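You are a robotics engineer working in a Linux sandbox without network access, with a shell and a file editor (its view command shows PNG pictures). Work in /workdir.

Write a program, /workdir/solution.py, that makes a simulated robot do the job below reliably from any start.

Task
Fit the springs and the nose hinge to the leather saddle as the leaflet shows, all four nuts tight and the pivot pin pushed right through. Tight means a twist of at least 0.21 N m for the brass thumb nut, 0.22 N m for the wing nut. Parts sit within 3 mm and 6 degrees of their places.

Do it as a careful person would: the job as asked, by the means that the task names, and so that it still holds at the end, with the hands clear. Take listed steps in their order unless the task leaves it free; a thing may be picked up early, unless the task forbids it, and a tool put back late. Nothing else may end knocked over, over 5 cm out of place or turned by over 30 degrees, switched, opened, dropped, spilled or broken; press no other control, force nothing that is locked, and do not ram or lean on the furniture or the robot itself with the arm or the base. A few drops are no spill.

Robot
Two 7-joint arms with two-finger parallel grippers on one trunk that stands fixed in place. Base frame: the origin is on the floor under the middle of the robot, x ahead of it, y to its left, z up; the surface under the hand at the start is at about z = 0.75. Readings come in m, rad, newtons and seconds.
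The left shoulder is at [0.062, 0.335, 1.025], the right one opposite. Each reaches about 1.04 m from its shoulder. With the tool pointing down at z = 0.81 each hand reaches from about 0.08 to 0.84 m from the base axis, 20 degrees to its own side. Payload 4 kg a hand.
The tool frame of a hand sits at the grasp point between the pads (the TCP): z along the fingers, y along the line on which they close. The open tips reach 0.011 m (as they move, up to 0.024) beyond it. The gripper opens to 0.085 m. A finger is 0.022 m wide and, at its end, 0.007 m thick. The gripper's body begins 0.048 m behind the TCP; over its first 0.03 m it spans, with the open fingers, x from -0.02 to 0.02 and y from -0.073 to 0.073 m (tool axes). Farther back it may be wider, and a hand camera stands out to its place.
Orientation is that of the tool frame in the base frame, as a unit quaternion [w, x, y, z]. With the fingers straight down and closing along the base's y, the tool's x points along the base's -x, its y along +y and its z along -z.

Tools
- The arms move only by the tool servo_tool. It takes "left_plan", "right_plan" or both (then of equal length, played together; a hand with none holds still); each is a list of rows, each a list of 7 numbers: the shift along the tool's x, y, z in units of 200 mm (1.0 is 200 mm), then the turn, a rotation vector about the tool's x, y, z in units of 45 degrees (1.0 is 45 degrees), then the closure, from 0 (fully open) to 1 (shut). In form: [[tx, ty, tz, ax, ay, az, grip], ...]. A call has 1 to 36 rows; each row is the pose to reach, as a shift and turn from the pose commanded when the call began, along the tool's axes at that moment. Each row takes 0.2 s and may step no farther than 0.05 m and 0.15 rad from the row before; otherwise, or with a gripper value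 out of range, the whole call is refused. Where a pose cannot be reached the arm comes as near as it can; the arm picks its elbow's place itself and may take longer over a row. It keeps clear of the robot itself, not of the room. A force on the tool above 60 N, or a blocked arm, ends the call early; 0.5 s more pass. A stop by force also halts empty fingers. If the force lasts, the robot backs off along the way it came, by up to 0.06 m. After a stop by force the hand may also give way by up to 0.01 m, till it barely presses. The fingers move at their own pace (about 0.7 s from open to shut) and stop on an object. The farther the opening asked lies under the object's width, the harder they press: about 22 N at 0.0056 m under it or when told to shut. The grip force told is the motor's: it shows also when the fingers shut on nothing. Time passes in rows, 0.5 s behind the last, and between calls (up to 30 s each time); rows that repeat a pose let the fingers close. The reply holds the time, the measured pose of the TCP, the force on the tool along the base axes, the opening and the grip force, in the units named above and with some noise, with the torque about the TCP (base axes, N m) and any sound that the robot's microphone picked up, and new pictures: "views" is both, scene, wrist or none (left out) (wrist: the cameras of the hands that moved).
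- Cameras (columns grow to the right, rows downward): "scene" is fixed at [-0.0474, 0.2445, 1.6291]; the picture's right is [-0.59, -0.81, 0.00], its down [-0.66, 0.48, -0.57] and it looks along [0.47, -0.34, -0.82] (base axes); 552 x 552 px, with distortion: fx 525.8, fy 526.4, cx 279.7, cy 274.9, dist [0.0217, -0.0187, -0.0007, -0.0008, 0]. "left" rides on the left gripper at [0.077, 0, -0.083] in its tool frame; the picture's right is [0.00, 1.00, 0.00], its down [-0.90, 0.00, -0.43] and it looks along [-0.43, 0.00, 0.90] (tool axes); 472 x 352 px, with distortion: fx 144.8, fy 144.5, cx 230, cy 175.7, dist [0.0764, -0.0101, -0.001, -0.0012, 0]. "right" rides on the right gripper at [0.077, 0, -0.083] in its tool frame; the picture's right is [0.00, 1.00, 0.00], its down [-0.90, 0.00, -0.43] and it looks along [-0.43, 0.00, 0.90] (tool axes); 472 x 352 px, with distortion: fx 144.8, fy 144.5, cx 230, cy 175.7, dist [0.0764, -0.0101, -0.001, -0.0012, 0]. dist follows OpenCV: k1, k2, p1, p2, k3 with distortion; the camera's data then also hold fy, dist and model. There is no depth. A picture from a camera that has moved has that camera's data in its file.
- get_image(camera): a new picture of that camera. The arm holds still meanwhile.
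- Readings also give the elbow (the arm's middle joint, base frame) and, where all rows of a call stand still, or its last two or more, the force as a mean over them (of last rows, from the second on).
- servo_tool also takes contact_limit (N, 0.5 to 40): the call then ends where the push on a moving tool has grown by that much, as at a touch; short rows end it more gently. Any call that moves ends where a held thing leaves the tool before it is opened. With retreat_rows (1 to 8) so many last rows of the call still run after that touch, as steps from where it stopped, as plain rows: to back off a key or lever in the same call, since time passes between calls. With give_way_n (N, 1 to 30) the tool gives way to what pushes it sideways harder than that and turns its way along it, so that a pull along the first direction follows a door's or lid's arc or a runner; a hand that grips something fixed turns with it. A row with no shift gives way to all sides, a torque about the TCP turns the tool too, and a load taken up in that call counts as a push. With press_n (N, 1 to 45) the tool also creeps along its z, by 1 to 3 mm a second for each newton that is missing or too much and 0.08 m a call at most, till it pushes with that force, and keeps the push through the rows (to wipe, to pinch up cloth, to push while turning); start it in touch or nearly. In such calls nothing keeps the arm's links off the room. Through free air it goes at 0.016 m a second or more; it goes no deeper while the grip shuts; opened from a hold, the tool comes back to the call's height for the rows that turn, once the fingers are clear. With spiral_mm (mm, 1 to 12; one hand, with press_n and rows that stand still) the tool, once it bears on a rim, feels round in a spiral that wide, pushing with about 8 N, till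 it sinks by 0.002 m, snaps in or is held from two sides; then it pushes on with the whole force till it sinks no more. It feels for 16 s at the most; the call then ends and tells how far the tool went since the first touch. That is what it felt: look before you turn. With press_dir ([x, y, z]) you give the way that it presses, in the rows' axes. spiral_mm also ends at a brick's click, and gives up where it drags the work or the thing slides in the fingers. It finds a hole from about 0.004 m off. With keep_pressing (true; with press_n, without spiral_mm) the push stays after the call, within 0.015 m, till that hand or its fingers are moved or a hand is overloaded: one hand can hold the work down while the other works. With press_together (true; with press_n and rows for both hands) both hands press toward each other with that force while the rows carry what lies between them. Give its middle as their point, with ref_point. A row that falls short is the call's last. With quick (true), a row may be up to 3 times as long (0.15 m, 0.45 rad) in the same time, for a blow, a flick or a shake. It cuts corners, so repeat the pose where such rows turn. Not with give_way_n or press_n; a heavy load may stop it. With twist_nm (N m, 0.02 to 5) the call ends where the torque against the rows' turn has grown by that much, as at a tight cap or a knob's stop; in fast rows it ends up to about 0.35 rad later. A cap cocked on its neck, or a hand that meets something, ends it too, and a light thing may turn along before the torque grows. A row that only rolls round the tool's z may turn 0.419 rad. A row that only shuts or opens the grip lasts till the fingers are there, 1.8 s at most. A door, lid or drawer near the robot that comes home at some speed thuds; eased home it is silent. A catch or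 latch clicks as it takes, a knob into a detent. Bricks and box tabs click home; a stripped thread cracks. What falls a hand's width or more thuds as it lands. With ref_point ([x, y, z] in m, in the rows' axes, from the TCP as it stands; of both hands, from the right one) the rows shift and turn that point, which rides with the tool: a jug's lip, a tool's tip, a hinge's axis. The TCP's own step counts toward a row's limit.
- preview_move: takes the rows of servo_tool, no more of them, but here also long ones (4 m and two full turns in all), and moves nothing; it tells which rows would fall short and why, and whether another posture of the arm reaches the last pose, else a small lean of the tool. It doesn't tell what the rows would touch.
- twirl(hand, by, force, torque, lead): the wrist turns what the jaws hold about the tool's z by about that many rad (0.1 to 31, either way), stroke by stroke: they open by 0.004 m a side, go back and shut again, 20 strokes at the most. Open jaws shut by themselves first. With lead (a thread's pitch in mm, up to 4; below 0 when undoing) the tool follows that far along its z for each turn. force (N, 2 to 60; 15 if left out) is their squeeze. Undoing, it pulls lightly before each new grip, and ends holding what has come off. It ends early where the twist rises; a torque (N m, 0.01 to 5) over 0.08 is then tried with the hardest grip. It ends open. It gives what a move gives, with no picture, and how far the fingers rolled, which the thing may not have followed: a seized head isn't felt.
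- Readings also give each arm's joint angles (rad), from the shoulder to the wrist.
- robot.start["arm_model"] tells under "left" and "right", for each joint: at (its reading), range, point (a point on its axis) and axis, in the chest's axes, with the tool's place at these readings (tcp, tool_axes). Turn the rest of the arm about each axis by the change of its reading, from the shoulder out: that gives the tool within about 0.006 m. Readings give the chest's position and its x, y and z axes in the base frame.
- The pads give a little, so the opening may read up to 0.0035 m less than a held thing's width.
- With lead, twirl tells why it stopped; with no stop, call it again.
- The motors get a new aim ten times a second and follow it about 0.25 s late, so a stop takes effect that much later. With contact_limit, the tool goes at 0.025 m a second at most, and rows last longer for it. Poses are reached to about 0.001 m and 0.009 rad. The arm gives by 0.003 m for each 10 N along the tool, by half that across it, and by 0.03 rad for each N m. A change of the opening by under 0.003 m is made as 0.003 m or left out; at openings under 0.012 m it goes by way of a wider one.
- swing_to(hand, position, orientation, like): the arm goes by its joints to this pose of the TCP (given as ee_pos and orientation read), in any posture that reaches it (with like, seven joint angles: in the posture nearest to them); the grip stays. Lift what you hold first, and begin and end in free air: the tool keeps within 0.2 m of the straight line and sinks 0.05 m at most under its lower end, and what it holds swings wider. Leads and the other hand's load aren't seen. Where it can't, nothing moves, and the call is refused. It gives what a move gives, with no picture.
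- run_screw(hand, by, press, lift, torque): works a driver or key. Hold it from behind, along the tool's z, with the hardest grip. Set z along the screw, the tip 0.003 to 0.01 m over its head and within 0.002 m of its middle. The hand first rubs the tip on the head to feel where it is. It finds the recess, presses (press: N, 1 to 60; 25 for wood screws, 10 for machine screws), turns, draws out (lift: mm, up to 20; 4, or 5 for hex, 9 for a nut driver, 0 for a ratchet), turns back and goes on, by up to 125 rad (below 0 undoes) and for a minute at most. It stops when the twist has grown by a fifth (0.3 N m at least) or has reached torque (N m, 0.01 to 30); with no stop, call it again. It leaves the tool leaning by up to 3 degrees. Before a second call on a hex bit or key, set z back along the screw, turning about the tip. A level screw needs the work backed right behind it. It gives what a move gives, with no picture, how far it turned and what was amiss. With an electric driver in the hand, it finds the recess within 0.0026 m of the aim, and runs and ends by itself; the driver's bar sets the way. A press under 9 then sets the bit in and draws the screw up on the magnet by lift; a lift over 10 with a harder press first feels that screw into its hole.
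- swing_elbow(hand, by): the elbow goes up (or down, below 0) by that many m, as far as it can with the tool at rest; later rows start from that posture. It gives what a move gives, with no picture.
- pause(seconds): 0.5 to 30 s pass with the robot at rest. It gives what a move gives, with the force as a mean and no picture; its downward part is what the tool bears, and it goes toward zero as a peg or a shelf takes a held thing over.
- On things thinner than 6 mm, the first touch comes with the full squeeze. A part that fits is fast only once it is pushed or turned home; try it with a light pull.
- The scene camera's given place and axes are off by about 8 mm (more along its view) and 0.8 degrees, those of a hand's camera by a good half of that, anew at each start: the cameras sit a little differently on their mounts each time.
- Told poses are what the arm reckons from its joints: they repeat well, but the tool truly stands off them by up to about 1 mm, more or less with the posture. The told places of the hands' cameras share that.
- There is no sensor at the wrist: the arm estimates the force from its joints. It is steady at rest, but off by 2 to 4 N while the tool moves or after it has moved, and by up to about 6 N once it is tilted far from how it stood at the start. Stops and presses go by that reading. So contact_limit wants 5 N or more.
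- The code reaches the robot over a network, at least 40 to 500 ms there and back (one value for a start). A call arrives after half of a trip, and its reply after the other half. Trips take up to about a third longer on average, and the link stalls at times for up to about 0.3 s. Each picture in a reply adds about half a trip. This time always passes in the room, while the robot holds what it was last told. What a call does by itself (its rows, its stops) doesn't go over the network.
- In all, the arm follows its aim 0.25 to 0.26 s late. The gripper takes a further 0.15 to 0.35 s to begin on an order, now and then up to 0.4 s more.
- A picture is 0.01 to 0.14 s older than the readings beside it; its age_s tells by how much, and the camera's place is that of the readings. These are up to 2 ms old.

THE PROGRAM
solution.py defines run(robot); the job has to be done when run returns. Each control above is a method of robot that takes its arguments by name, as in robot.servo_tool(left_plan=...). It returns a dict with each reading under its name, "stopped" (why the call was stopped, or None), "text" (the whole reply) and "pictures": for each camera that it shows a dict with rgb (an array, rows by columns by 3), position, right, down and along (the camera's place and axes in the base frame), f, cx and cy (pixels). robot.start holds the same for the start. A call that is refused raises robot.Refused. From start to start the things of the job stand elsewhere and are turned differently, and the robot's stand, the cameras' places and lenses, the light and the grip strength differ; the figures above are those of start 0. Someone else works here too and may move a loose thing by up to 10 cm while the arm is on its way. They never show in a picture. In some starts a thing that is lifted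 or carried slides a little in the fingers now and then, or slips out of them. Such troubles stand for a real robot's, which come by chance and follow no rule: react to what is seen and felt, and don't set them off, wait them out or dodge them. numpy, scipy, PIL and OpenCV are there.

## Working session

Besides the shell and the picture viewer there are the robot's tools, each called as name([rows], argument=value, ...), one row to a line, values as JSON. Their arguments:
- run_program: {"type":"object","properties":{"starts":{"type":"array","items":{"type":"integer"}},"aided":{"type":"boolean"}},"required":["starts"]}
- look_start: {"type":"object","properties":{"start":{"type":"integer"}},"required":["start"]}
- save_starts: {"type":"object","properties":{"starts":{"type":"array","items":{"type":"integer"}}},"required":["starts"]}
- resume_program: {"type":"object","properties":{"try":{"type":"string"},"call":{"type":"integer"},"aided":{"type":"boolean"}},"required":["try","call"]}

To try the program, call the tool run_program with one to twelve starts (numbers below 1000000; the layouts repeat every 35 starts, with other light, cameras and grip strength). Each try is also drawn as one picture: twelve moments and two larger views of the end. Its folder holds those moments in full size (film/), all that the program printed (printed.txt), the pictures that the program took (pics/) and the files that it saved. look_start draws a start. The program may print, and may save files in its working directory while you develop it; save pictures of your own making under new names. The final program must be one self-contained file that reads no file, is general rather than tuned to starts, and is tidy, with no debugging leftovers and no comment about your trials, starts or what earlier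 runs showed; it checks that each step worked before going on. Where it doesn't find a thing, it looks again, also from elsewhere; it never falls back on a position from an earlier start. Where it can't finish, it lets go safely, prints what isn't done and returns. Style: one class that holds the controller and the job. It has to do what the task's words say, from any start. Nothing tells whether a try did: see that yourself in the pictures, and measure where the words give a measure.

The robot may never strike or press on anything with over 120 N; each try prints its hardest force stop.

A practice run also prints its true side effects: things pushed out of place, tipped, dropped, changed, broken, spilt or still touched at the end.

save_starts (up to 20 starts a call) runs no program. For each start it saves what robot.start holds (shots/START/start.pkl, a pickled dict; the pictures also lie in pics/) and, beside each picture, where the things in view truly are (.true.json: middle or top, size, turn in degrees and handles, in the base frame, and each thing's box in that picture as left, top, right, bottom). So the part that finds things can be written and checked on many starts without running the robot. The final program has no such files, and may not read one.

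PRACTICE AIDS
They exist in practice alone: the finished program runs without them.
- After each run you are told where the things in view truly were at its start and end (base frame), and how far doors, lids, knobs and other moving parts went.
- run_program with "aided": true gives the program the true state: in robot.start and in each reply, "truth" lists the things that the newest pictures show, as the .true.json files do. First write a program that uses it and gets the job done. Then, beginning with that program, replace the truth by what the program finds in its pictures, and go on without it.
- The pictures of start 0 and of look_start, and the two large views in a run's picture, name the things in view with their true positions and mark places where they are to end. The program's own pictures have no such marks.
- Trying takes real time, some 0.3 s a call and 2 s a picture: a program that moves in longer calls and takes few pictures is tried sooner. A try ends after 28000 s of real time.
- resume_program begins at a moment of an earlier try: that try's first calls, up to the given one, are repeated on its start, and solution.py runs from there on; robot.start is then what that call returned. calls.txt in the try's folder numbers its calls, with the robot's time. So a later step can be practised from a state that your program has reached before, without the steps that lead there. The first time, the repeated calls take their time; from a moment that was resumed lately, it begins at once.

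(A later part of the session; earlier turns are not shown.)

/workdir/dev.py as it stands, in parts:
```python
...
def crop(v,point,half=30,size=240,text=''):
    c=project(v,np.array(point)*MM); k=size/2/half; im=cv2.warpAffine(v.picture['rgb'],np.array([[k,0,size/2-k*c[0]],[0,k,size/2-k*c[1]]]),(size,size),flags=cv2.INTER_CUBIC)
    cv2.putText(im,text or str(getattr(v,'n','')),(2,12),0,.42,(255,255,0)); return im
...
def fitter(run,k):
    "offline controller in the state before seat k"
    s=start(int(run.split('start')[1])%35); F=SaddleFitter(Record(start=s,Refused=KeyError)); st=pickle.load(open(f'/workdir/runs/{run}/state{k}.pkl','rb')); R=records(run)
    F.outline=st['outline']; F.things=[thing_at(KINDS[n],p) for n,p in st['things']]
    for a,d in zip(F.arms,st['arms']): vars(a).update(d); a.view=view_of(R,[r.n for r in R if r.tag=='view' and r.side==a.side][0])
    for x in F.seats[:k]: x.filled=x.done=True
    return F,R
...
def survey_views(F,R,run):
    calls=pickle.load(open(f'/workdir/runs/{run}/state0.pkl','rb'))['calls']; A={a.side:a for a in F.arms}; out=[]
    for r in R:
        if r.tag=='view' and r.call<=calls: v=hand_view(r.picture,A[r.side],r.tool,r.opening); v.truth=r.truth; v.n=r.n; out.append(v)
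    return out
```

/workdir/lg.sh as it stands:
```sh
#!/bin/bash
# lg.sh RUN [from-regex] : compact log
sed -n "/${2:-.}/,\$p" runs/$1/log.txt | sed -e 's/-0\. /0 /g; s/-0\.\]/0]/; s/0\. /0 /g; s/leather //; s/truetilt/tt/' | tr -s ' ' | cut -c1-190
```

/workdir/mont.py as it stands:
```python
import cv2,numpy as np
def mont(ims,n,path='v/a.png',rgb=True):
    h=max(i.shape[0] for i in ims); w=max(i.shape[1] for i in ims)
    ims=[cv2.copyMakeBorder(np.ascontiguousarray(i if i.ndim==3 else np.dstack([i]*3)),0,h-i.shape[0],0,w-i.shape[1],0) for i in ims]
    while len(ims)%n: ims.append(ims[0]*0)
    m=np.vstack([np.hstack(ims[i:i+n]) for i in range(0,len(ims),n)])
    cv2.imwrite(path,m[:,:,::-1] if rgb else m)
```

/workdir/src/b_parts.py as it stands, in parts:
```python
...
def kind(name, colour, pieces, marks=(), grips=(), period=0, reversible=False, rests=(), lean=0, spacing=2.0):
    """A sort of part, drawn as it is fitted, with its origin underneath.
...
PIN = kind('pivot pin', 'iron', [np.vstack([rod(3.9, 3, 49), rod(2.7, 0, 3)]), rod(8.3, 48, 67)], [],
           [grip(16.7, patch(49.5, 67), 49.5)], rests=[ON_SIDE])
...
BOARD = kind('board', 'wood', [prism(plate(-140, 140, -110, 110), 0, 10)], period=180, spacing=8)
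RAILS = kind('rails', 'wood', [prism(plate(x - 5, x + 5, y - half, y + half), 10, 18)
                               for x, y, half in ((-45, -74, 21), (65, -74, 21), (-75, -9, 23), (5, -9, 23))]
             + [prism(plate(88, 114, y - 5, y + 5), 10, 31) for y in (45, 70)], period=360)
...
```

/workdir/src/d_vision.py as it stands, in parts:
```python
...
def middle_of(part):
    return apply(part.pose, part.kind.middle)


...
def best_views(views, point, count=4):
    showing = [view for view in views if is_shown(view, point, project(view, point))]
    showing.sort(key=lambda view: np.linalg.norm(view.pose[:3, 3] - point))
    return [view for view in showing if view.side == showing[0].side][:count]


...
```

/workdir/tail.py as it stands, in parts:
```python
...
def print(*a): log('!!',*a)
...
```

```bash
cd /workdir; cat src/d_vision.py
```

```text
# ---------------------------------------------------------------- pictures

def colour_classes(rgb, grey):
    """For each of the COLOURS, 100 where a pixel may show it; glare may be any bright stuff."""
    balanced = np.log(rgb / grey + 6)
    red, yellow = balanced[..., 0] - balanced[..., 1], balanced[..., 1] - balanced[..., 2]
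    glaring = rgb[..., :2].min(-1) > 235
    neutral = (red > -0.08) & (red < 0.12) & (yellow < 0.13)
    classes = {'iron': neutral & ~glaring | (rgb.max(-1) < 40), 'steel': neutral & (rgb[..., 1] > 70) | (rgb.min(-1) > 225),
               'leather': (red > 0.25) & (yellow > 0.15) & (yellow < 1.4 * red), 'red': (red > 0.3) & (red > 1.7 * yellow),
               'brass': (red > -0.06) & (yellow > 0.12 + 2.3 * red) | glaring, 'wood': (red > -0.04) & (yellow > 0.1) | glaring}
    return np.uint8(np.stack([classes[colour] for colour in COLOURS], -1)) * 100


def hand_view(picture, arm, tool, opening):
    """A hand camera's picture with its data; free is how far its rays go before they meet a known thing."""
    told = shift(picture['position'])
    told[:3, :3] = Rotation.from_matrix(np.c_[picture['right'], picture['down'], picture['along']]).as_matrix()
    lens = np.array([[picture['f'], 0, picture['cx']], [0, picture['fy'], picture['cy']], [0, 0, 1]])
    rows, columns = picture['rgb'].shape[:2]
    view = Record(picture=picture, side=arm.side, tool=tool, opening=opening, told=told, pose=told @ arm.mount, lens=lens,
                  distortion=np.array(picture['dist'], float), smooth=cv2.GaussianBlur(np.float32(picture['rgb']), (0, 0), 0.5))
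    pixels = np.dstack(np.meshgrid(np.arange(0.5, columns, 2), np.arange(0.5, rows, 2)))
    view.rays = np.float32(sight_lines(view, pixels) @ view.pose[:3, :3]).reshape(*pixels.shape[:2], 3)
    view.free = np.full(pixels.shape[:2], 9.0)
    view.classes = colour_classes(view.smooth, arm.grey)
    view = without(view, hand_at(opening).in_view, tool)
    view.free = cv2.erode(view.free, cv2.getStructuringElement(cv2.MORPH_CROSS, (3, 3)))
    return view


def without(view, shape, pose):
    """The view in which a shape of convex pieces hides what is behind it and no longer passes for metal."""
    camera = inverse(pose) @ view.pose
    eye, rays, free = camera[:3, 3], view.rays @ camera[:3, :3].T, view.free.copy()
    for piece, faces in zip(shape.pieces, shape.planes):
        toward = unit(piece.mean(0) - eye)
        spread = (unit(piece - eye) @ toward).min()
        near = rays @ toward > (spread if spread > 0 else -1)
        free[near] = np.minimum(free[near], first_hit(faces, eye, rays[near]))
    classes = view.classes.copy()
    classes[cv2.resize(np.float32(free < view.free), classes.shape[1::-1]) > 0, :2] = 0
    return Record(**{**vars(view), 'free': free, 'classes': classes})


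def masking(view, things):
    for thing in things:
        view = without(view, thing.kind.body, thing.pose)
    return view


def is_shown(view, points, pixels):
    cells = np.clip(pixels / 2 + 0.25, 0, np.array(view.free.shape[::-1]) - 1).astype(int)
    distances = np.linalg.norm(points - view.pose[:3, 3], axis=-1)
    return in_picture(view, pixels) & (distances < view.free[cells[..., 1], cells[..., 0]] + 4 * MM)


def colours_at(view, points, method=cv2.INTER_LINEAR):
    """The colours at a two-dimensional array of points, and which of these the picture shows."""
    pixels = project(view, points)
    return sample(view.smooth, pixels, method), is_shown(view, points, pixels)


def level_grid(x0, x1, y0, y1, z, cell):
    x, y = np.meshgrid(np.arange(x0, x1, cell), np.arange(y0, y1, cell))
    return np.dstack([x, y, np.full(x.shape, z)])


# ---------------------------------------------------------------- the saddle

def rough_saddle(views):
    """The saddle's pose from its brown rim round a grey plate."""
    cell, half = 3 * MM, 80
    grid = level_grid(0.1, 1.1, -0.7, 0.7, TABLE + PLATE_TOP, cell)
    ridges, counts = 0, 0
    for view in views:
        colour, shown = colours_at(view, grid)
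        redness = np.log((colour[..., 0] + 8) / (colour[..., 1] + 8))
        ridges += np.minimum(cv2.morphologyEx(redness, cv2.MORPH_TOPHAT, np.ones((13, 13))), 0.4) / 0.4 * shown
        counts += shown
    ridges = np.float32(ridges / np.maximum(counts, 1))
    matches = []
    for yaw in range(-45, 46, 2):
        outline = [np.int32((apply(turn(Z, yaw), RIVETS)[:, :2] / cell + half) * 8)]
        rim = cv2.polylines(np.zeros((2 * half + 1,) * 2, np.float32), outline, True, 1, 1, shift=3)
        inside = cv2.fillPoly(rim * 0, outline, 1, shift=3)
        band = cv2.erode(inside, np.ones((5, 5))) - cv2.erode(inside, np.ones((11, 11)))
        _, score, _, (column, row) = cv2.minMaxLoc(cv2.filter2D(ridges, -1, rim / rim.sum() - band / band.sum()))
        matches.append((shift(*grid[row, column, :2], TABLE) @ turn(Z, yaw), score))
    return max(matches, key=lambda match: match[1])[0]


def rivets_seen(view, saddle, scales=(1,)):
    """The rivets, yellow or glinting white, near a guess of the saddle's pose: their places on it and their pixels."""
    grid = level_grid(-0.245, 0.105, -0.16, 0.16, RIVETS[0, 2], 0.5 * MM)
    colour, shown = colours_at(view, apply(saddle, grid), cv2.INTER_CUBIC)
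    red, green, blue = colour.transpose(2, 0, 1)
    yellow = 1.3 * green - blue + 2 * np.maximum(np.minimum(red, green) - 200, 0)
    blobs = cv2.GaussianBlur(yellow, (0, 0), 3) - cv2.GaussianBlur(yellow, (0, 0), 5)
    peaks = ((blobs == cv2.dilate(blobs, np.ones((17, 17)))) & (blobs > 3) & shown
             & ((red > 1.15 * blue) & (red > green) | (red > 230)))
    spots, pixels = grid[peaks][:, :2], project(view, apply(saddle, grid[peaks]))
    best = 0, None
    for yaw, scale in itertools.product(range(-8, 9), scales):
        places = apply(turn(Z, yaw), RIVETS)[:, :2] * scale
        offsets = (spots[:, None] - places).reshape(-1, 2)
        offsets = offsets[np.linalg.norm(offsets, axis=1) < 0.03]
        if len(offsets):
            votes = np.exp(-0.5 * ((offsets[:, None] - offsets) ** 2).sum(2) / (1.5 * MM) ** 2).sum(1)
            if votes.max() > best[0]:
                best = votes.max(), places + offsets[votes.argmax()]
    if best[0] < 4:
        return RIVETS[:0], pixels[:0]
    distances, nearest = cKDTree(spots).query(best[1])
    return RIVETS[distances < 3 * MM], pixels[nearest[distances < 3 * MM]]


def slid(pose, step):
    """A pose moved on the table by x and y (mm) and a turn."""
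    return pose @ nudge([step[0], step[1], 0, 0, 0, step[2]])


def softened(errors):
    """Residuals whose squares grow only slowly for outliers."""
    return np.sign(errors) * np.sqrt(4 * np.log1p(errors ** 2 / 4))


def calibrate(views, saddle):
    """The camera's true place on its mount and the saddle's pose, from views taken with one hand."""
    sightings = [(view, *rivets_seen(view, saddle, np.arange(0.94, 1.061, 0.015))) for view in views]
    sightings = [sighting for sighting in sightings if len(sighting[1]) >= 10]
    if len(sightings) < 2:
        return None

    def residuals(x, noise):
        errors = []
        for (view, places, pixels), play in zip(sightings, x[9:].reshape(-1, 6)):
            view.pose = view.told @ nudge(x[:6] + play)
            errors.append((project(view, apply(slid(saddle, x[6:9]), places)) - pixels).ravel() / noise)
        return np.r_[softened(np.concatenate(errors)), x[:6] / [4, 4, 8, 0.5, 0.5, 0.5],
                     (x[9:].reshape(-1, 6) / [0.5, 0.5, 0.5, 0.05, 0.05, 0.05]).ravel()]

    x = np.zeros(9 + 6 * len(sightings))
    for noise in (2, 0.2):
        x = least_squares(residuals, x, args=(noise,)).x
    return nudge(x[:6]), slid(saddle, x[6:9])


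def colour_cast(views, saddle):
    """How a camera renders the grey of the saddle's plate."""
    points = apply(saddle, level_grid(-0.06, 0.04, -0.04, 0.04, PLATE_TOP, 4 * MM))
    grey = np.median(np.vstack([colour[shown] for colour, shown in (colours_at(view, points) for view in views)]), 0)
    return grey / grey.mean()


def refine_saddle(view, saddle):
    """The saddle's pose as one calibrated picture shows it, or None if too few rivets agree."""
    places, pixels = rivets_seen(view, saddle)
    if len(places) < 6:
        return None

    def errors(x):
        return (project(view, apply(raised(slid(saddle, x), x[3] * MM), places)) - pixels).ravel()

    x = np.zeros(4)
    for noise in (10, 1, 0.2):
        x = least_squares(lambda x: np.r_[softened(errors(x) / noise), x[3] / 0.3], x).x
    return slid(saddle, x) if (np.abs(errors(x)).reshape(-1, 2).max(1) < 0.8).sum() >= 6 else None


# ---------------------------------------------------------------- fitting models to pictures

def inner_points(part_kind, count):
    skin = part_kind.body.skin
    return skin[np.linspace(0, len(skin) - 1, count).astype(int)] * 0.9 + part_kind.middle * 0.1


def colour_share(part_kind, pose, views):
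    """How much of what the pictures show in a part's place has the part's colour."""
    points = apply(pose, inner_points(part_kind, 100))[None]
    matches = np.concatenate([sample(view.classes, pixels)[is_shown(view, points, pixels), part_kind.colour]
                              for view in views for pixels in [project(view, points)]])
    return matches.sum() / (len(matches) + 1) / 100


def edges_near(view, pixels, normals, reach):
    """How far along each normal the picture has an edge, and how clear that edge is (0 to 1)."""
    steps = np.arange(-reach - 1, reach + 1.01, 0.5)
    across = pixels[:, None] + normals[:, None] * steps[:, None]
    along = normals[:, None, ::-1] * [0.5, -0.5]
    ahead, behind = (sample(view.smooth, across + side * along, cv2.INTER_CUBIC) for side in (1, -1))
    profile = (ahead + behind) / 2
    rise = np.linalg.norm(profile[:, 2:] - profile[:, :-2], axis=2)
    peak = (rise[:, 1:-1] >= rise[:, :-2]) & (rise[:, 1:-1] > rise[:, 2:])
    clarity = peak * rise[:, 1:-1] ** 2 / (rise[:, 1:-1] ** 2 + 3 * ((ahead - behind)[:, 2:-2] ** 2).sum(2) + 100)
    best = (clarity * rise[:, 1:-1] ** 0.3 * np.exp(-1.4 * (steps[2:-2] / reach) ** 2)).argmax(1)
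    each = np.arange(len(best))
    before, at, after = (rise[each, best + k] for k in range(3))
    offsets = steps[best + 2] + np.clip(0.25 * (before - after) / np.minimum(before - 2 * at + after, -1e-6), -0.25, 0.25)
    return offsets, clarity[each, best]


def edge_offsets(part_kind, pose, view, index, reach):
    """Per edge sample: its miss in pixels, the edge's clarity, its length, and how the miss changes with the pose."""
    points = apply(pose, part_kind.body.points[index])
    probes = project(view, points[:, None] + np.vstack([0 * X, X, Y, Z]) * 0.1 * MM)
    shown = is_shown(view, points, probes[:, 0])
    slopes = (probes[:, 1:] - probes[:, :1]) * 10
    runs = np.einsum('nk,nkj->nj', part_kind.body.runs[index] @ pose[:3, :3].T / MM, slopes)
    normals = unit(runs)[:, ::-1] * [1, -1]
    pull = np.einsum('nkj,nj->nk', slopes, normals)
    levers = np.radians(points - apply(pose, part_kind.middle)) / MM
    misses, clarity = edges_near(view, probes[:, 0], normals, reach)
    lengths = np.linalg.norm(runs, axis=1) * (0.8 * shown + 0.2 * in_picture(view, probes[:, 0]))
    return np.c_[misses, clarity * shown, lengths, np.linalg.norm(levers[:, :2], axis=1), pull, np.cross(levers, pull)]


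def fit(part_kind, pose, views, slack, reaches=(3, 2.5, 2, 1.5, 1.5), axes=np.eye(3), by_glint=None):
    """A part, moved from a guessed pose until its edges lie on those of the pictures.

    Slack is how far it is expected to shift (mm) along the axes and to turn about them.
    Its support, from 0 to 1, is the share of its edges, of all directions, that the pictures bear out.
    A lying spacer mirrors the table, so that often only its glint is seen.
    """
    if by_glint is None and part_kind is SPACER and abs(pose[2, 2]) < 0.7:
        return max((fit(part_kind, pose, views, slack, reaches, axes, way) for way in (False, True)), key=score_of)
    moved = np.zeros(6)
    spread = np.kron(np.eye(2), axes) / slack
    stiffness = spread @ spread.T
    for count, reach in enumerate([*reaches, 1.5]):
        if count % 3 == 0:
            up = pose[2, :3] if by_glint else None
            seen = [visible_edges(part_kind.body, apply(inverse(pose), view.pose[:3, 3]), up) for view in views]
        found = np.vstack([edge_offsets(part_kind, pose, view, index, reach) for view, index in zip(views, seen)])
        (misses, clarity, lengths, levers), rates = found[:, :4].T, found[:, 4:]
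        if count < len(reaches):
            weighted = rates.T * clarity * np.minimum(lengths / 2, 1) / ((0.25 * reach) ** 2 + misses ** 2)
            step = np.linalg.solve(weighted @ rates + stiffness, weighted @ misses - stiffness @ moved)
            moved += step
            middle = apply(pose, part_kind.middle)
            pose = shift(middle) @ nudge(step) @ shift(-middle) @ pose
    ways = np.radians(np.arange(0, 180, 30))
    shares = np.c_[unit(rates[:, :2]) @ [np.cos(ways), np.sin(ways)], levers / levers.max()] ** 4 * lengths[:, None]
    supports = (clarity * np.exp(-2 * misses ** 2)) @ shares / (shares.sum(0) + 5)
    support = np.sqrt(supports.min() * supports.mean())
    return Record(kind=part_kind, pose=pose, support=support,
                  score=support * min(1, 0.4 + (0.7 if part_kind in (BLOCK, WASHER) else 1.5) * colour_share(part_kind, pose, views)))


def score_of(part):
    return part.score


def best_spin(part_kind, pose, views, slack):
    """A fit that is tried at several turns where the part's winding shows them."""
    spins = range(0, 360, 90) if part_kind is SPRING else [0]
    return max((fit(part_kind, pose @ turn(Z, spin), views, slack) for spin in spins), key=score_of)


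def middle_of(part):
    return apply(part.pose, part.kind.middle)


def foot_of(part):
    return apply(part.pose, part.kind.corners)[:, 2].min()


# ---------------------------------------------------------------- searching the table

LAYER = 4.5 * MM
WIDE_FIT = (4, 4, 4, 10, 10, 10), (5, 4, 3, 2.5, 2, 1.5)


def edge_volume(views, bounds, layers, level=TABLE, cell=2 * MM):
    """How well the pictures agree on a level edge, for eight directions, and on each colour, in layers over a surface."""
    grid = level_grid(*bounds, level, cell)
    votes = np.zeros((8 + len(COLOURS), layers, *grid.shape[:2]), np.int8)
    for layer in range(layers):
        field, tint, weights = 0, 0, 0.02
        for view in views:
            points = grid + layer * LAYER * Z
            pixels = project(view, points)
            flat, shown = sample(view.smooth, pixels), is_shown(view, points, pixels)
            slope = cv2.Sobel(flat, -1, 1, 0, scale=1 / 8) + 1j * cv2.Sobel(flat, -1, 0, 1, scale=1 / 8)
            weight = np.float32(shown * unit(view.pose[:3, 3] - points)[..., 2] ** 6)
            field += weight * (slope ** 2).sum(2) / ((np.abs(slope) ** 2).sum(2) + 100)
            tint += weight[..., None] * sample(view.classes, pixels)
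            weights += weight
        votes[:8, layer] = [-100 * (field * np.exp(-0.25j * np.pi * k)).real / weights for k in range(8)]
        votes[8:, layer] = tint.transpose(2, 0, 1) / weights
    return Record(grid=grid, cell=cell, open=np.ones(grid.shape[:2], np.uint8), votes=votes[:8], tints=votes[8:])


def guesses(part_kind, volume, count, variants=2):
    """The poses at which a part's edges, as seen from above, gather the most votes."""
    layers, rows, columns = volume.votes[0].shape
    votes = [each.ravel() for each in [*volume.votes, volume.tints[part_kind.colour]]]
    poses, ceiling = [], (layers - 5.6) * LAYER
    for rest in part_kind.rests:
        rest = rest @ shift(-part_kind.middle)
        rest = raised(rest, -apply(rest, part_kind.corners)[:, 2].min())
        index = visible_edges(part_kind.body, apply(inverse(rest), 0.5 * Z))
        points, runs = apply(rest, part_kind.body.points[index]), part_kind.body.runs[index] @ rest[:3, :3].T
        reached = np.cumsum(np.linalg.norm(runs[:, :2], axis=1) * (points[:, 2] < ceiling))
        chosen = np.searchsorted(reached, (np.arange(60) + 0.5) / 60 * reached[-1])
        inner = apply(rest, inner_points(part_kind, 24))
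        points, runs = np.vstack([points[chosen], inner[inner[:, 2] < ceiling]]), runs[chosen]
        period = part_kind.period if abs(rest[2, 2]) > 0.999 else 360
        if part_kind.reversible and abs(rest[2, 2]) < 0.001:
            period = 180
        yaws = np.arange(0, period or 1, np.clip(np.degrees(4 * MM / part_kind.radius), 2, 15))
        peaks = []
        for yaw in yaws:
            cells = np.round(apply(turn(Z, yaw), points) / [volume.cell, volume.cell, LAYER]).astype(int)
            total = np.zeros((6, rows, columns), np.int16)
            ways = np.round((heading(runs.T) + yaw) / 22.5).astype(int) % 8
            for offset, way in itertools.zip_longest(cells @ [1, columns, rows * columns], ways, fillvalue=8):
                shifted = votes[way][max(offset, 0):offset + total.size]
                total.ravel()[max(-offset, 0):][:len(shifted)] += shifted
            top = total.max(0) * volume.open
            spots = np.argwhere((top == cv2.dilate(top, np.ones((5, 5)))) & (top > top.max() // 2))
            peaks += [(top[row, column], yaw, volume.grid[row, column] + total[:, row, column].argmax() * LAYER * Z)
                      for row, column in spots[np.argsort(-top[tuple(spots.T)])[:count]]]
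        kept = []
        for _, yaw, place in sorted(peaks, key=lambda peak: -peak[0]):
            rivals = [other for other, there in kept if np.linalg.norm((place - there)[:2]) < 0.5 * part_kind.radius]
            if len(kept) < count and len(rivals) < variants and all(abs(wrap(yaw - other)) > 25 for other in rivals):
                kept.append((yaw, place))
        poses += [shift(place) @ turn(Z, yaw) @ rest for yaw, place in kept]
    return poses


def best_views(views, point, count=4):
    showing = [view for view in views if is_shown(view, point, project(view, point))]
    showing.sort(key=lambda view: np.linalg.norm(view.pose[:3, 3] - point))
    return [view for view in showing if view.side == showing[0].side][:count]


def candidates(part_kind, volume, views, count):
    """Distinct places where the pictures may show a part, the likeliest first."""
    parts = []
    for pose in guesses(part_kind, volume, count):
        near = best_views(views, apply(pose, part_kind.middle)) or views
        if part_kind.grips:
            parts.append(fit(part_kind, pose, near, (4, 4, 4, 6, 6, 8)))
        else:
            asides = np.linspace(-0.06, 0.06, 7) if part_kind is LEAFLET else [0]
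            parts += [fit(part_kind, raised(pose, TABLE - pose[2, 3]) @ shift(aside * Y), near,
                          (9, 9, 1, 0.2, 0.2, 3), (9, 6, 4, 3, 2, 1.5)) for aside in asides]
    return parts


def overlap(part, other):
    """Whether two parts would take up the same room."""
    if np.linalg.norm(middle_of(part) - middle_of(other)) > part.kind.radius + other.kind.radius:
        return False
    outlines = [cv2.convexHull(np.float32(apply(each.pose, each.kind.corners)[:, :2] / MM)) for each in (part, other)]
    return cv2.intersectConvexConvex(*outlines)[0] > 0.6 * min(cv2.contourArea(outline) for outline in outlines)


def choose(parts, wanted, taken=()):
    """The best supported of the candidate parts, one for each of the wanted kinds."""
    wanted, chosen = list(wanted), []
    for part in sorted(parts, key=lambda part: -part.score * (0.55 if part.kind is SPACER else 1)):
        likely = part.score > (0.14 if part.kind is SPACER else 0.2)
        if likely and part.kind in wanted and not any(overlap(part, other) for other in [*taken, *chosen]):
            wanted.remove(part.kind)
            chosen.append(part)
    return chosen


def close_off(volume, things, and_floor):
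    """Takes out of the search the votes that known things, and the floor beside the table, account for."""
    grey = (cv2.blur(np.float32(volume.tints[0, 0]), (5, 5)) > 50) & and_floor
    taken = cv2.dilate(cv2.erode(np.uint8(grey), np.ones((31, 31))), np.ones((29, 29)))
    borders = np.zeros_like(taken)
    for thing in things:
        for piece in thing.kind.body.pieces:
            if apply(thing.pose, piece)[:, 2].max() < volume.grid[0, 0, 2] + MM:
                continue
            outline = cv2.convexHull(np.int32((apply(thing.pose, piece) - volume.grid[0, 0])[:, :2] / volume.cell + 0.5))
            if thing.kind is BOARD:
                cv2.polylines(borders, [outline], True, 1)
            else:
                cv2.fillConvexPoly(taken, outline, 1)
    volume.open &= 1 - taken
    volume.tints[:, :, taken > 0] = 0
    for votes in volume.votes:
        votes[:, cv2.dilate(taken | borders, np.ones((5, 5))) > 0] //= 3


def search(views, bounds, wanted, known, level=TABLE):
    """Finds one thing for each of the wanted kinds within bounds, large ones first."""
    found = []
    for stage in ((LEAFLET, BOARD), (BAR, HINGE, SPRING), (BLOCK, CUP, WASHER, PIN, THUMB_NUT, WING_NUT, SPACER)):
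        missing = [each for each in wanted if each in stage]
        if not missing:
            continue
        known_parts = [thing for thing in known + found if thing.kind is not BOARD]
        masked = [masking(view, known_parts) for view in views]
        volume = edge_volume(masked, bounds, 21 if SPRING in missing else 16, level)
        for count in (6, 20):
            close_off(volume, known + found, LEAFLET not in stage and level == TABLE)
            parts = [part for each in stage if each in missing
                     for part in candidates(each, volume, masked, count + 4 * missing.count(each))]
            for part in parts:
                part.score *= 0.6 if part.kind not in PROPPED and hover_gap(part, known + found) > 9 * MM else 1
            for part in choose(parts, missing, [thing for thing in known + found if thing.kind.grips]):
                missing.remove(part.kind)
                found.append(part)
    return found


def around(point, reach):
    return point[0] - reach, point[0] + reach, point[1] - reach, point[1] + reach


def search_all(views, bounds, wanted, known, on_saddle=True):
    """Finds the wanted kinds within bounds, on the table or on the saddle's plate."""
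    found = search(views, bounds, wanted, known)
    parts = [each for each in wanted if each.grips]
    if on_saddle:
        saddle = next(thing for thing in known if thing.kind is SADDLE)
        found += [each for each in search(views, around(middle_of(saddle), 0.16), parts, known, TABLE + PLATE_TOP)
                  if surface_under(middle_of(each)[None], [saddle])[0] > TABLE]
    return [each for each in found if not each.kind.grips] + choose(found, parts)


def surface_under(points, things, inset=0):
    """The height of the table, board or saddle plate under each point."""
    heights = np.full(len(points), TABLE)
    for thing in things:
        if thing.kind in (BOARD, SADDLE):
            local = apply(inverse(thing.pose), points) * [1, 1, 0]
            for piece, faces in zip(thing.kind.body.pieces[:3], thing.kind.body.planes):
                walls = faces[np.abs(faces[:, 2]) < 0.5]
                heights[(local @ walls[:, :3].T + walls[:, 3]).max(1) < -inset] = TABLE + piece[:, 2].max()
    return heights


def hover_gap(part, things):
    corners = apply(part.pose, part.kind.corners)
    return (corners[:, 2] - surface_under(corners, [thing for thing in things
                                                    if thing.kind is BOARD or corners[:, 2].min() > TABLE + 0.03], 2 * MM)).min()


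def unrolled(pose):
    """The pose spun about its own z so that its y lies level."""
    return pose @ turn(Z, np.degrees(np.arctan(pose[2, 1] / pose[2, 0])) if abs(pose[2, 0]) > 1e-6 else 0)


def levelled(part):
    """The part's pose with the axis that is nearest to upright made exactly so."""
    pose = part.pose if part.kind.period else unrolled(part.pose)
    axis = pose[:3, np.abs(pose[2, :3]).argmax()]
    axis = axis * np.sign(axis[2])
    return shift(middle_of(part)) @ turn(unit(np.cross(axis, Z)), angle_between(axis, Z)) @ shift(-middle_of(part)) @ pose


def pinpoint(part, views, others):
    """The exact pose of a part near its known place, from close views."""
    def likelihood(each):
        gap, level = hover_gap(each, others), np.allclose(levelled(each)[:3, 2], each.pose[:3, 2], atol=1e-3)
        afloat = 0.9 if part.kind in PROPPED else 0.7
        return (each.score * (0.7 if gap < -4 * MM else afloat if gap > 3 * MM else 1)
                * (1 if level else 0.68 if part.kind in (SPRING, SPACER) else 0.86)
                * (1 if each.pose[2, 2] > 0.9 else 0.93 if each.pose[2, 2] > -0.7 else 0.8))

    def at_rest(each):
        rest = Record(kind=part.kind, pose=levelled(each))
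        gap = hover_gap(rest, others)
        grounded = abs(gap) < (6 if part.kind in (SPRING, SPACER) else 3) * MM
        return best_spin(part.kind, raised(rest.pose, -gap * grounded), views, (3, 3, 0.001 if grounded else 3, 0.001, 0.001, 8))

    middle = middle_of(part)
    floor = TABLE + PLATE_TOP if foot_of(part) > TABLE + 0.035 else TABLE
    volume = edge_volume(views, around(middle, part.kind.radius + 0.025), 21, floor, 1.5 * MM)
    volume.open[np.linalg.norm((volume.grid - middle)[..., :2], axis=2) > 0.025] = 0
    fits = [fit(part.kind, pose, views, *WIDE_FIT) for pose in [part.pose] + guesses(part.kind, volume, 4, 4)]
    best = max(fits, key=likelihood)
    centre = shift(middle_of(best))
    fits += [fit(part.kind, centre @ turn(Z, flip) @ turn(axis, degrees) @ inverse(centre) @ best.pose, views, *WIDE_FIT)
             for flip in (0, 180) for axis in best.pose[:3, :3].T for degrees in (22, -22)]
    fits = [best_spin(part.kind, each.pose, views, (3, 3, 3, 8, 8, 8)) for each in sorted(fits, key=likelihood)[-5:]]
    return max(fits + [at_rest(each) for each in fits], key=likelihood)


def has_moved(part, view):
    """Whether one more picture speaks against a part's known place."""
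    still = fit(part.kind, part.pose, [view], [0.2] * 6, (1.5, 1.5))
    seen = fit(part.kind, part.pose, [view], (3, 3, 0.05, 0.05, 0.05, 3), (5, 4, 3, 2, 1.5))
    return still.score < max(0.12, 0.5 * seen.score)


def part_in_hand(part_kind, pose, view):
    """The pose of a held part, which may have slid or turned between the pads; None if it is not made out."""
    covered = apply(pose, part_kind.corners)[:, 2].max() - lowest(hand_at(view.opening).pads, view.tool)
    fits = [fit(part_kind, raised(pose, -drop * MM), [view], (2, 1, 1, 0.3, 2, 0.3), axes=view.tool[:3, :3])
            for drop in np.arange(0, np.clip(covered / MM, 7, 7 if part_kind is SPRING else 25), 3)]
    seen = max(fits, key=lambda each: each.score * (1.25 if each is fits[0] else 1))
    return seen.pose if seen.score > 0.2 else None


def find_rails(views, boards):
    """The rails and the cradle that one of the boards carries."""
    return max((fit(RAILS, board.pose @ turn(Z, yaw), best_views(views, middle_of(board)) or views, [0.3] * 6, (2,))
                for board in boards for yaw in (0, 180)), key=lambda rails: rails.support)
```

```bash
cd /workdir; cat dev.py; cat /tmp/r8.py; cat src/b_parts.py
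```

```text
import os; os.environ["OMP_NUM_THREADS"]=os.environ["OPENBLAS_NUM_THREADS"]="1"
import pickle,glob,sys,time,os
for f in sorted(glob.glob('/workdir/src/*.py')): exec(compile(open(f).read(),f,'exec'))
from mont import mont
np.set_printoptions(suppress=True,linewidth=200,precision=2)
def rawview(p):
    T=shift(p['position']); T[:3,:3]=Rotation.from_matrix(np.c_[p['right'],p['down'],p['along']]).as_matrix()
    return Record(pose=T,lens=np.array([[p['f'],0,p['cx']],[0,p['fy'],p['cy']],[0,0,1]]),distortion=np.array(p['dist'],float),rgb=p['rgb'])
def tcp(r,h):
    T=shift(r[h+'_ee_pos']); T[:3,:3]=Rotation.from_quat(r[h+'_orientation'],scalar_first=True).as_matrix(); return T
def start(i): return pickle.load(open(f'/workdir/shots/{i}/start.pkl','rb'))
def survey(run,cache=True):
    f=f'/workdir/runs/{run}/cal.pkl'
    S=pickle.load(open(f'/workdir/runs/{run}/shots.pkl','rb')); vs=[]
    for s in S:
        v=hand_view(s,Record(side=s['hand'],mount=np.eye(4),grey=np.ones(3)),s['pose'],s['width']); v.tag=s['tag']; vs.append(v)
    if cache and os.path.exists('/workdir/cache/'+run): cal=pickle.load(open('/workdir/cache/'+run,'rb'))
    else:
        T=rough_saddle(vs[:2]); cal={h:calibrate([v for v in vs if v.side==h and v.tag in (0,1,2)],T) for h in SIDES}
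        os.makedirs('/workdir/cache',exist_ok=True); pickle.dump(cal,open('/workdir/cache/'+run,'wb'))
    for v in vs: v.pose=v.told@cal[v.side][0]
    for h in SIDES:
        g=colour_cast([v for v in vs if v.side==h and v.tag in(0,1,2)],cal[h][1])
        for v in vs:
            if v.side==h: v.classes=colour_classes(v.smooth,g)
    tr=[]
    for s in S:
        for t in s['truth'] or []:
            if not any(o['name']==t['name'] and np.linalg.norm(np.array(o['centre'])-t['centre'])<.005 for o in tr): tr.append(t)
    return vs[2:],cal,tr

TN={'leather washer':'thick leather washer','spacer':'hinge spacer','spring':'coil spring','cross bar':'spring cross bar','thumb nut':'brass thumb nut'}
def match(p,tr):
    L=[t for t in tr if t['name']==TN.get(p.kind.name,p.kind.name)]
    if not L: return None
    return min(L,key=lambda t:np.linalg.norm(np.array(t['centre'])-middle_of(p)))
def draw(v,p,size=200,text=''):
    body,T=p.kind.body,p.pose
    idx=visible_edges(body,apply(inverse(T),v.pose[:3,3])); P=apply(T,body.points[idx]); px=project(v,P); P=P[in_picture(v,px,0)]; px=px[in_picture(v,px,0)]
    if not len(px): return np.zeros((size,size,3),np.uint8)
    c=(px.min(0)+px.max(0))/2; k=size/(np.ptp(px,axis=0).max()+14); M=np.array([[k,0,size/2-k*c[0]],[0,k,size/2-k*c[1]]])
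    im=cv2.warpAffine(v.picture['rgb'],M,(size,size),flags=cv2.INTER_CUBIC)
    for q,ok in zip(px*k+M[:,2],is_shown(v,P,px)): cv2.circle(im,tuple(np.round(q*8).astype(int)),6,(0,120,255) if ok else (255,0,255),-1,cv2.LINE_AA,3)
    cv2.putText(im,text,(2,12),0,.42,(0,0,0),3); cv2.putText(im,text,(2,12),0,.42,(255,255,0)); return im
KINDS={k.name:k for k in list(globals().values()) if isinstance(k,Record) and hasattr(k,'grips')}
def parts_of(run): return [Record(kind=KINDS[n],pose=T,score=sc) for n,T,sc in pickle.load(open('/workdir/cache/'+run+'.parts','rb'))]
def records(run):
    R=[]; f=open(f'/workdir/runs/{run}/views.pkl','rb')
    try:
        while True: R.append(Record(**pickle.load(f)))
    except Exception: pass
    return R
def view_of(R,n):
    r=[r for r in R if r.tag=='view' and r.n==n][0]; v=hand_view(r.picture,r,r.tool,r.opening); v.n=n; v.truth=r.truth; v.saddle=r.saddle; return v
def part_of(r): return Record(kind=KINDS[r.kind],pose=r.pose)
def crop(v,point,half=30,size=240,text=''):
    c=project(v,np.array(point)*MM); k=size/2/half; im=cv2.warpAffine(v.picture['rgb'],np.array([[k,0,size/2-k*c[0]],[0,k,size/2-k*c[1]]]),(size,size),flags=cv2.INTER_CUBIC)
    cv2.putText(im,text or str(getattr(v,'n','')),(2,12),0,.42,(255,255,0)); return im
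def rec_at(R,tag,pic): return [r for r in R if r.tag==tag and r.pics[-1]==pic]
def fitter(run,k):
    "offline controller in the state before seat k"
    s=start(int(run.split('start')[1])%35); F=SaddleFitter(Record(start=s,Refused=KeyError)); st=pickle.load(open(f'/workdir/runs/{run}/state{k}.pkl','rb')); R=records(run)
    F.outline=st['outline']; F.things=[thing_at(KINDS[n],p) for n,p in st['things']]
    for a,d in zip(F.arms,st['arms']): vars(a).update(d); a.view=view_of(R,[r.n for r in R if r.tag=='view' and r.side==a.side][0])
    for x in F.seats[:k]: x.filled=x.done=True
    return F,R
def say(p): return 'None' if not p else f"{p.arm.side} {'seat' if p.seat else 'down%.0f'%angle_between(p.goal[:3,2],Z)} w{p.hold.width*1e3:.0f} tilt {angle_between(p.pick[:3,2],-Z):.0f}/{angle_between((p.goal@p.grasp)[:3,2],-Z):.0f} side {np.degrees(np.arcsin(p.pick[2,1])):.0f} c{p.cost:.0f} sp{p.spare*1e3:.0f}"
def survey_views(F,R,run):
    calls=pickle.load(open(f'/workdir/runs/{run}/state0.pkl','rb'))['calls']; A={a.side:a for a in F.arms}; out=[]
    for r in R:
        if r.tag=='view' and r.call<=calls: v=hand_view(r.picture,A[r.side],r.tool,r.opening); v.truth=r.truth; v.n=r.n; out.append(v)
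    return out
exec(open('/workdir/dev.py').read())
for run in sys.argv[1:]:
    F,R=fitter(run,0); views=survey_views(F,R,run); F.things=[]; t=time.time(); F.take_stock(views)
    tr=[t for v in views for t in v.truth]; bad=[]
    for x in tr:
        k=[k for k in KINDS.values() if TN.get(k.name,k.name)==x['name'] and k.grips]
        if k and min([np.linalg.norm(middle_of(p)-x['centre']) for p in F.things if p.kind is k[0]]+[9])>.012 and (x['name'],x['centre']) not in bad: bad.append((x['name'],x['centre']))
    print(run,len(F.things),'%.0fs'%(time.time()-t),'missing',bad,F.arms[0].saddle[:2,3])
    if bad: mont([crop(v,np.array(bad[0][1])*1e3,40,200) for v in best_views(views,np.array(bad[0][1]))],4)
# ---------------------------------------------------------------- the kit

COLOURS = ['iron', 'steel', 'leather', 'red', 'brass', 'wood']


def patch(low, high, first=0, last=0):
    """Points (mm, across and up) at which a pad can bear on a part."""
    across, up = np.meshgrid(np.linspace(first, last, 1 + int(last - first) // 3), np.linspace(low, high, 12))
    return np.c_[across.ravel(), np.zeros(across.size), up.ravel()] * MM


def grip(width, bearing, floor=-99, spins=range(0, 360, 15), frame=np.eye(4), least=None, cost=0):
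    """A way to hold a part: spins are turns about its upright, floor is how low the pads may reach on it.

    Least is given where the part may turn between the pads to that smaller width.
    """
    return Record(width=width * MM, bearing=bearing, floor=floor * MM, spins=spins, frame=frame, cost=cost,
                  sure=least is None, least=(least or width) * MM, placings=None)


def kind(name, colour, pieces, marks=(), grips=(), period=0, reversible=False, rests=(), lean=0, spacing=2.0):
    """A sort of part, drawn as it is fitted, with its origin underneath.

    It looks the same after a turn by period about its upright (0: after any turn).
    Rests are the attitudes other than upright in which it can lie. Let go with no more than lean, it rights itself.
    """
    body = solid(pieces, marks, spacing)
    corners = np.vstack(body.pieces)
    middle = (corners.min(0) + corners.max(0)) / 2
    return Record(name=name, colour=COLOURS.index(colour), body=body, grips=grips, period=period, reversible=reversible,
                  rests=[np.eye(4), *rests], lean=lean, corners=corners, middle=middle,
                  radius=np.linalg.norm(corners - middle, axis=1).max())


ON_SIDE, ON_EDGE, ON_HEAD = turn(Y, 90), turn(X, 90), turn(Y, 180)
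WING = np.array([(6, 1.7), (12, 2.8), (19, 11.3), (19, 17.6), (16.7, 21), (11.3, 20.5), (6, 9.5)])
EAR = plate(-66.3, -40.9, 0, 28, 0, 3)

WASHER = kind('leather washer', 'leather', [rod(13.75, 0, 6)], bore(4.7, 0, 6),
              [grip(28.1, patch(0, 6))], reversible=True, rests=[turn(Y, 25), ON_SIDE], lean=35)
SPACER = kind('spacer', 'steel', [rod(8.2, 0, 11)], bore(4.7, 0, 11),
              [grip(16.5, patch(0, 11)), grip(11.3, patch(-7, 7, -7, 7), spins=(0, 180), frame=shift(5.5 * MM * Z) @ ON_EDGE)],
              reversible=True, rests=[ON_SIDE], lean=33)
HINGE = kind('nose hinge', 'iron',
             [prism(plate(-70.2, 73.4, -18.7, 18.7, 4, 4), 0, 4), prism(EAR, 14.6, 18.6, 1), prism(EAR, -18.6, -14.6, 1),
              prism(plate(-70.2, -66.6, -14, 14), 1, 7), prism(plate(-41.2, -38, -14, 14), 1, 7)],
             bore(4.7, 0, 4) + bore(4.7, 0, 4, at=(55.6, 0))
             + bore(4.6, 14.6, 18.6, 1, (-53.6, 16.4)) + bore(4.6, -18.6, -14.6, 1, (-53.6, 16.4)),
             [grip(38, patch(0, 4, x - 9, x + 9), -8, (0, 180)) for x in (-10, 15)]
             + [grip(37.6, patch(6, 26, -61, -43), 2, (0, 180), cost=25)],
             period=360, rests=[ON_EDGE, turn(X, -90), turn(Y, 168)])
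WING_NUT = kind('wing nut', 'steel', [rod(8.3, 0, 10.2), prism(WING, -1.8, 1.8, 0), prism(WING * [-1, 1], -1.8, 1.8, 0)],
                bore(4, 0, 10.2),
                [grip(16.5, patch(2, 10), 2, (90, 270)), grip(38, patch(10, 18, -6, 6), spins=(0, 180), least=16, cost=20),
                 grip(21, patch(-9, 9, -6, 6), spins=(0, 180), frame=shift(10.5 * MM * Z) @ ON_EDGE, least=14, cost=20)],
                period=180, lean=27,
                rests=[turn(Y, pitch) @ turn(Z, roll) for pitch in (90, 55) for roll in (0, 25, -25)] + [turn(Y, 125), ON_HEAD])
BLOCK = kind('pivot block', 'red',
             [prism(plate(-11.85, 11.85, 0, 23.8, 3.8, 3.8), -13.1, 13.1, 0),
              prism(plate(-11.85, 11.85, 21, 53.8, 0, 4), -3.7, 3.7, 0)],
             bore(4.6, -13.1, 13.1, 0, (0, 12)) + bore(4.6, -3.7, 3.7, 0, (0, 43)),
             [grip(23.9, patch(31, 50, -3, 3), 27, (0, 180), cost=12), grip(8, patch(31, 50, -9, 9), 27, (90, 270))],
             period=180, rests=[ON_SIDE, ON_EDGE, turn(Y, 107)], lean=6)
PIN = kind('pivot pin', 'iron', [np.vstack([rod(3.9, 3, 49), rod(2.7, 0, 3)]), rod(8.3, 48, 67)], [],
           [grip(16.7, patch(49.5, 67), 49.5)], rests=[ON_SIDE])
SPRING = kind('spring', 'steel', [np.vstack([rod(17.8, 2.5, 63.5), rod(15.8, 0, 66)])],
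              bore(14, 0, 66) + coil(17.8, 6, 60, 8.8, 3),
              [grip(37.6, patch(42, 62), 15)], reversible=True, rests=[ON_SIDE, turn(Y, 60)], lean=6)
CUP = kind('spring cup', 'iron', [rod(20.5, 7, 14), rod(11.5, 0, 8)], bore(4.7, 0, 14),
           [grip(41.2, patch(7, 14))], rests=[ON_SIDE, ON_HEAD, turn(Y, 30)], lean=20)
BAR = kind('cross bar', 'iron',
           [prism(plate(-93.8, 93.8, -13.8, 13.8, 4, 4), 0, 5), prism(plate(-13.8, 13.8, 1, 31.5, 0, 3), -3.9, 3.9, 0)],
           bore(4.8, 0, 5, at=(-75, 0)) + bore(4.8, 0, 5, at=(75, 0)) + bore(4.4, -3.9, 3.9, 0, (0, 20.5)),
           [grip(8, patch(10, 28, -9, 9), 7, (90, 270))], period=180, rests=[ON_EDGE, turn(Y, 163)])
THUMB_NUT = kind('thumb nut', 'brass', [rod(13.2, 5, 14.6), rod(8.5, 0, 6)], bore(4, 0, 14.6),
                 [grip(27.7, patch(5, 15), 3)], rests=[ON_SIDE, ON_HEAD, turn(Y, 40)], lean=20)
PROPPED = WASHER, HINGE, PIN, BAR

BOARD = kind('board', 'wood', [prism(plate(-140, 140, -110, 110), 0, 10)], period=180, spacing=8)
RAILS = kind('rails', 'wood', [prism(plate(x - 5, x + 5, y - half, y + half), 10, 18)
                               for x, y, half in ((-45, -74, 21), (65, -74, 21), (-75, -9, 23), (5, -9, 23))]
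             + [prism(plate(88, 114, y - 5, y + 5), 10, 31) for y in (45, 70)], period=360)
PEG = kind('peg', 'wood', [rod(8, 10, 17), rod(3, 16, 24)])
DECOY = kind('decoy', 'wood', [rod(8, 0, 2)])
LEAFLET = kind('leaflet', 'steel', [prism([(0, 0), (154, 266), (154, 0)], -212, 212, 1)], period=360, spacing=8)

# The saddle's origin is on the table under the middle between its long studs; x runs from the nose to the rear.
PLATE_TOP = 46 * MM
RIVETS = np.insert(np.array([
    (-207.9, -20.0), (-197.0, -31.2), (-173.2, -36.6), (-144.1, -42.5), (-111.9, -51.1), (-82.8, -68.5),
    (-58.1, -96.5), (-31.2, -116.8), (0.5, -123.2), (28.2, -116.4), (49.5, -96.6), (62.5, -67.4), (66.5, -29.8),
    (67.1, 10.0), (65.5, 49.7), (57.1, 83.1), (39.7, 108.1), (15.0, 121.5), (-16.1, 121.9), (-45.4, 108.5),
    (-70.0, 81.1), (-96.8, 58.4), (-128.3, 46.3), (-159.0, 39.1), (-186.8, 34.6), (-204.0, 26.2)]), 2, 46.95, 1) * MM
NOSE_STUDS, NOSE_STUD_TOP = [(-78, 0), (-133.7, 0)], 77.2
LONG_STUDS, LONG_STUD_TOP = [(0, -75), (0, 75)], 147
CLEVIS_X = -187.8
RIM = [(-217, 18), (-200, 37), (-143, 48), (-112, 58), (-87, 73), (-62, 101), (-34, 122), (0, 129), (31, 122), (55, 100),
       (68, 69), (73, 20)]
SADDLE = kind('saddle', 'leather',
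              [prism([(x, side * y) for x, y in RIM[a:b] for side in (1, -1)], 0, 46) for a, b in ((0, 4), (3, 5), (4, 12))]
              + [rod(4, 45, NOSE_STUD_TOP, at=stud) for stud in NOSE_STUDS]
              + [rod(radius, 45, top, at=stud) for stud in LONG_STUDS for radius, top in ((4, LONG_STUD_TOP), (21, 49))],
              period=360, spacing=8)

PITCH = 1.25 * MM
FIRST_TURN, ROLL_ROOM = 240, 295
STROKES = {'wing nut': (180, 43 * MM), 'thumb nut': (240, 36 * MM)}


def screwed(pose, degrees):
    """The pose of a nut after it has been turned down its thread."""
    return pose @ turn(Z, -degrees) @ shift(-PITCH * degrees / 360 * Z)


def thing_at(part_kind, pose):
    """A thing on the table, with what has been learnt while handling it."""
    return Record(kind=part_kind, pose=pose, loose=bool(part_kind.grips) or part_kind is LEAFLET,
                  lost=False, doubted=False, steady=False, tries=0, failed_picks=[])


def seat(part_kind, where, place, height, length, hold_for, attitude=np.eye(4), twist=0):
    """Where a part belongs. It goes in along its own downward direction over length, and is held for the first hold_for."""
    return Record(kind=part_kind, name=f'{part_kind.name} {where}', pose=shift(np.r_[place, height] * MM) @ attitude,
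                  length=length * MM, free_fall=(length - min(hold_for, length)) * MM, twist=twist,
                  steepest=46 if part_kind is SPRING else 31, filled=False, done=False, part=None, arm=None, grasp=None, to_go=0)


def leaflet_steps():
    """All seats, in the leaflet's order. The front wing nut comes first: the hinge turns less about that stud."""
    def on_nose(part_kind, height, hold_for=9, **extra):
        return [seat(part_kind, f'on the {which} nose stud', stud, height, NOSE_STUD_TOP - height, hold_for, **extra)
                for which, stud in zip(('rear', 'front'), NOSE_STUDS)]

    def on_rear(part_kind, height, hold_for=9, **extra):
        return [seat(part_kind, f'on the {which} long stud', stud, height, LONG_STUD_TOP - height, hold_for, **extra)
                for which, stud in zip(('right', 'left'), LONG_STUDS)]

    return [*on_nose(WASHER, 46.3), *on_nose(SPACER, 52.3),
            seat(HINGE, 'on the nose studs', NOSE_STUDS[1], 63.3, NOSE_STUD_TOP - 63.3, 12),
            *reversed(on_nose(WING_NUT, 67.5, 99, twist=0.22)),
            seat(BLOCK, 'in the clevis', (CLEVIS_X, 0), 67.5, 24, 23, turn(Z, 90)),
            seat(PIN, 'through the clevis', (CLEVIS_X, 29.3), 80, 48, 99, turn(X, 90)),
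            *on_rear(SPRING, 49.3, 99), *on_rear(CUP, 111, 20), *on_rear(WASHER, 125),
            seat(BAR, 'on the long studs', (0, 0), 131, LONG_STUD_TOP - 131, 12, turn(Z, 90)),
            *on_rear(THUMB_NUT, 136.1, 99, twist=0.21)]
```

```bash
cd /workdir; cat > /tmp/s1.py <<'E'
exec(open('/workdir/dev.py').read())
ims=[]
for run in ['046_start112','046_start18']:
    F,R=fitter(run,0); views=survey_views(F,R,run)
    tr=[t for v in views for t in v.truth if t['name']=='pivot pin'][0]; c=np.array(tr['centre'])
    print(run,tr, [(t.kind.name,(middle_of(t)*1e3).round()) for t in F.things if np.linalg.norm(middle_of(t)-c)<.08 or t.kind in (PIN,RAILS,BOARD)],len(F.things))
    vs=best_views(views,c)
    ims+=[crop(v,c*1e3,30,240) for v in vs]
    for v in vs:
        v2=Record(**vars(v)); v2.picture={'rgb':np.uint8(np.dstack([v.classes[...,0],v.classes[...,1],v.classes[...,5]])*2.5)}; ims.append(crop(v2,c*1e3,30,240))
mont(ims,4)
E
python3 /tmp/s1.py; ./lg.sh 046_start18 'SEAT 8' | grep -v saddle | head -40
```

```text
046_start112 {'name': 'pivot pin', 'centre': [0.755, -0.367, 0.78], 'size': [0.068, 0.017, 0.017], 'yaw': -91.0, 'tilt': 0, 'foot_top_z': [0.771, 0.789]} [('board', array([ 657., -410.,  754.])), ('board', array([592., 208., 754.])), ('rails', array([ 674., -420.,  770.]))] 21
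046_start18 {'name': 'pivot pin', 'centre': [0.599, -0.447, 0.78], 'size': [0.068, 0.017, 0.017], 'yaw': -85.0, 'tilt': 0, 'foot_top_z': [0.771, 0.789]} [('board', array([525., 124., 753.])), ('board', array([ 503., -501.,  754.])), ('rails', array([ 521., -509.,  770.]))] 21
590 1188 SEAT 8 pivot pin through the clevis real 1369
732 1493 pinpoint pivot pin 0.10 [ 309.9 -527.3 802.2] tilt 0 roll 0 err[-288.1 -80.3 22.2] tt 6 pic 148
732 1493 !! pivot pin through the clevis: the pivot pin is no longer where it was.
742 1509 !! pivot pin through the clevis: the pivot pin is nowhere near its last place.
1016 2108 pinpoint pivot pin 0.18 [314.1 285.4 747.6] tilt 90 roll 0 err[-283.9 732.4 -32.4] tt 6 pic 238
1016 2108 !! pivot pin through the clevis: the pivot pin is no longer where it was.
1026 2123 !! pivot pin through the clevis: the pivot pin is nowhere near its last place.
1123 2327 pinpoint pivot pin 0.12 [318.3 249.3 773.5] tilt 90 roll -0 err[-279.7 696.3 -6.5] tt 6 pic 272
1123 2327 !! pivot pin through the clevis: the pivot pin is no longer where it was.
1133 2342 !! pivot pin through the clevis: the pivot pin is nowhere near its last place.
1229 2540 pinpoint pivot pin 0.09 [ 310.8 -526.2 799.7] tilt 0 roll 0 err[-287.2 -79.2 19.7] tt 6 pic 306
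1229 2540 !! pivot pin through the clevis: the pivot pin is no longer where it was.
1230 2542 !! Giving up: the pivot pin through the clevis could not be fitted.
1231 2543 !! Not done: pivot pin through the clevis, spring on the right long stud, spring on the left long stud, spring cup on the right long stud, spring cup on the left long stud, washer 
1231 2543 END real 2252
```

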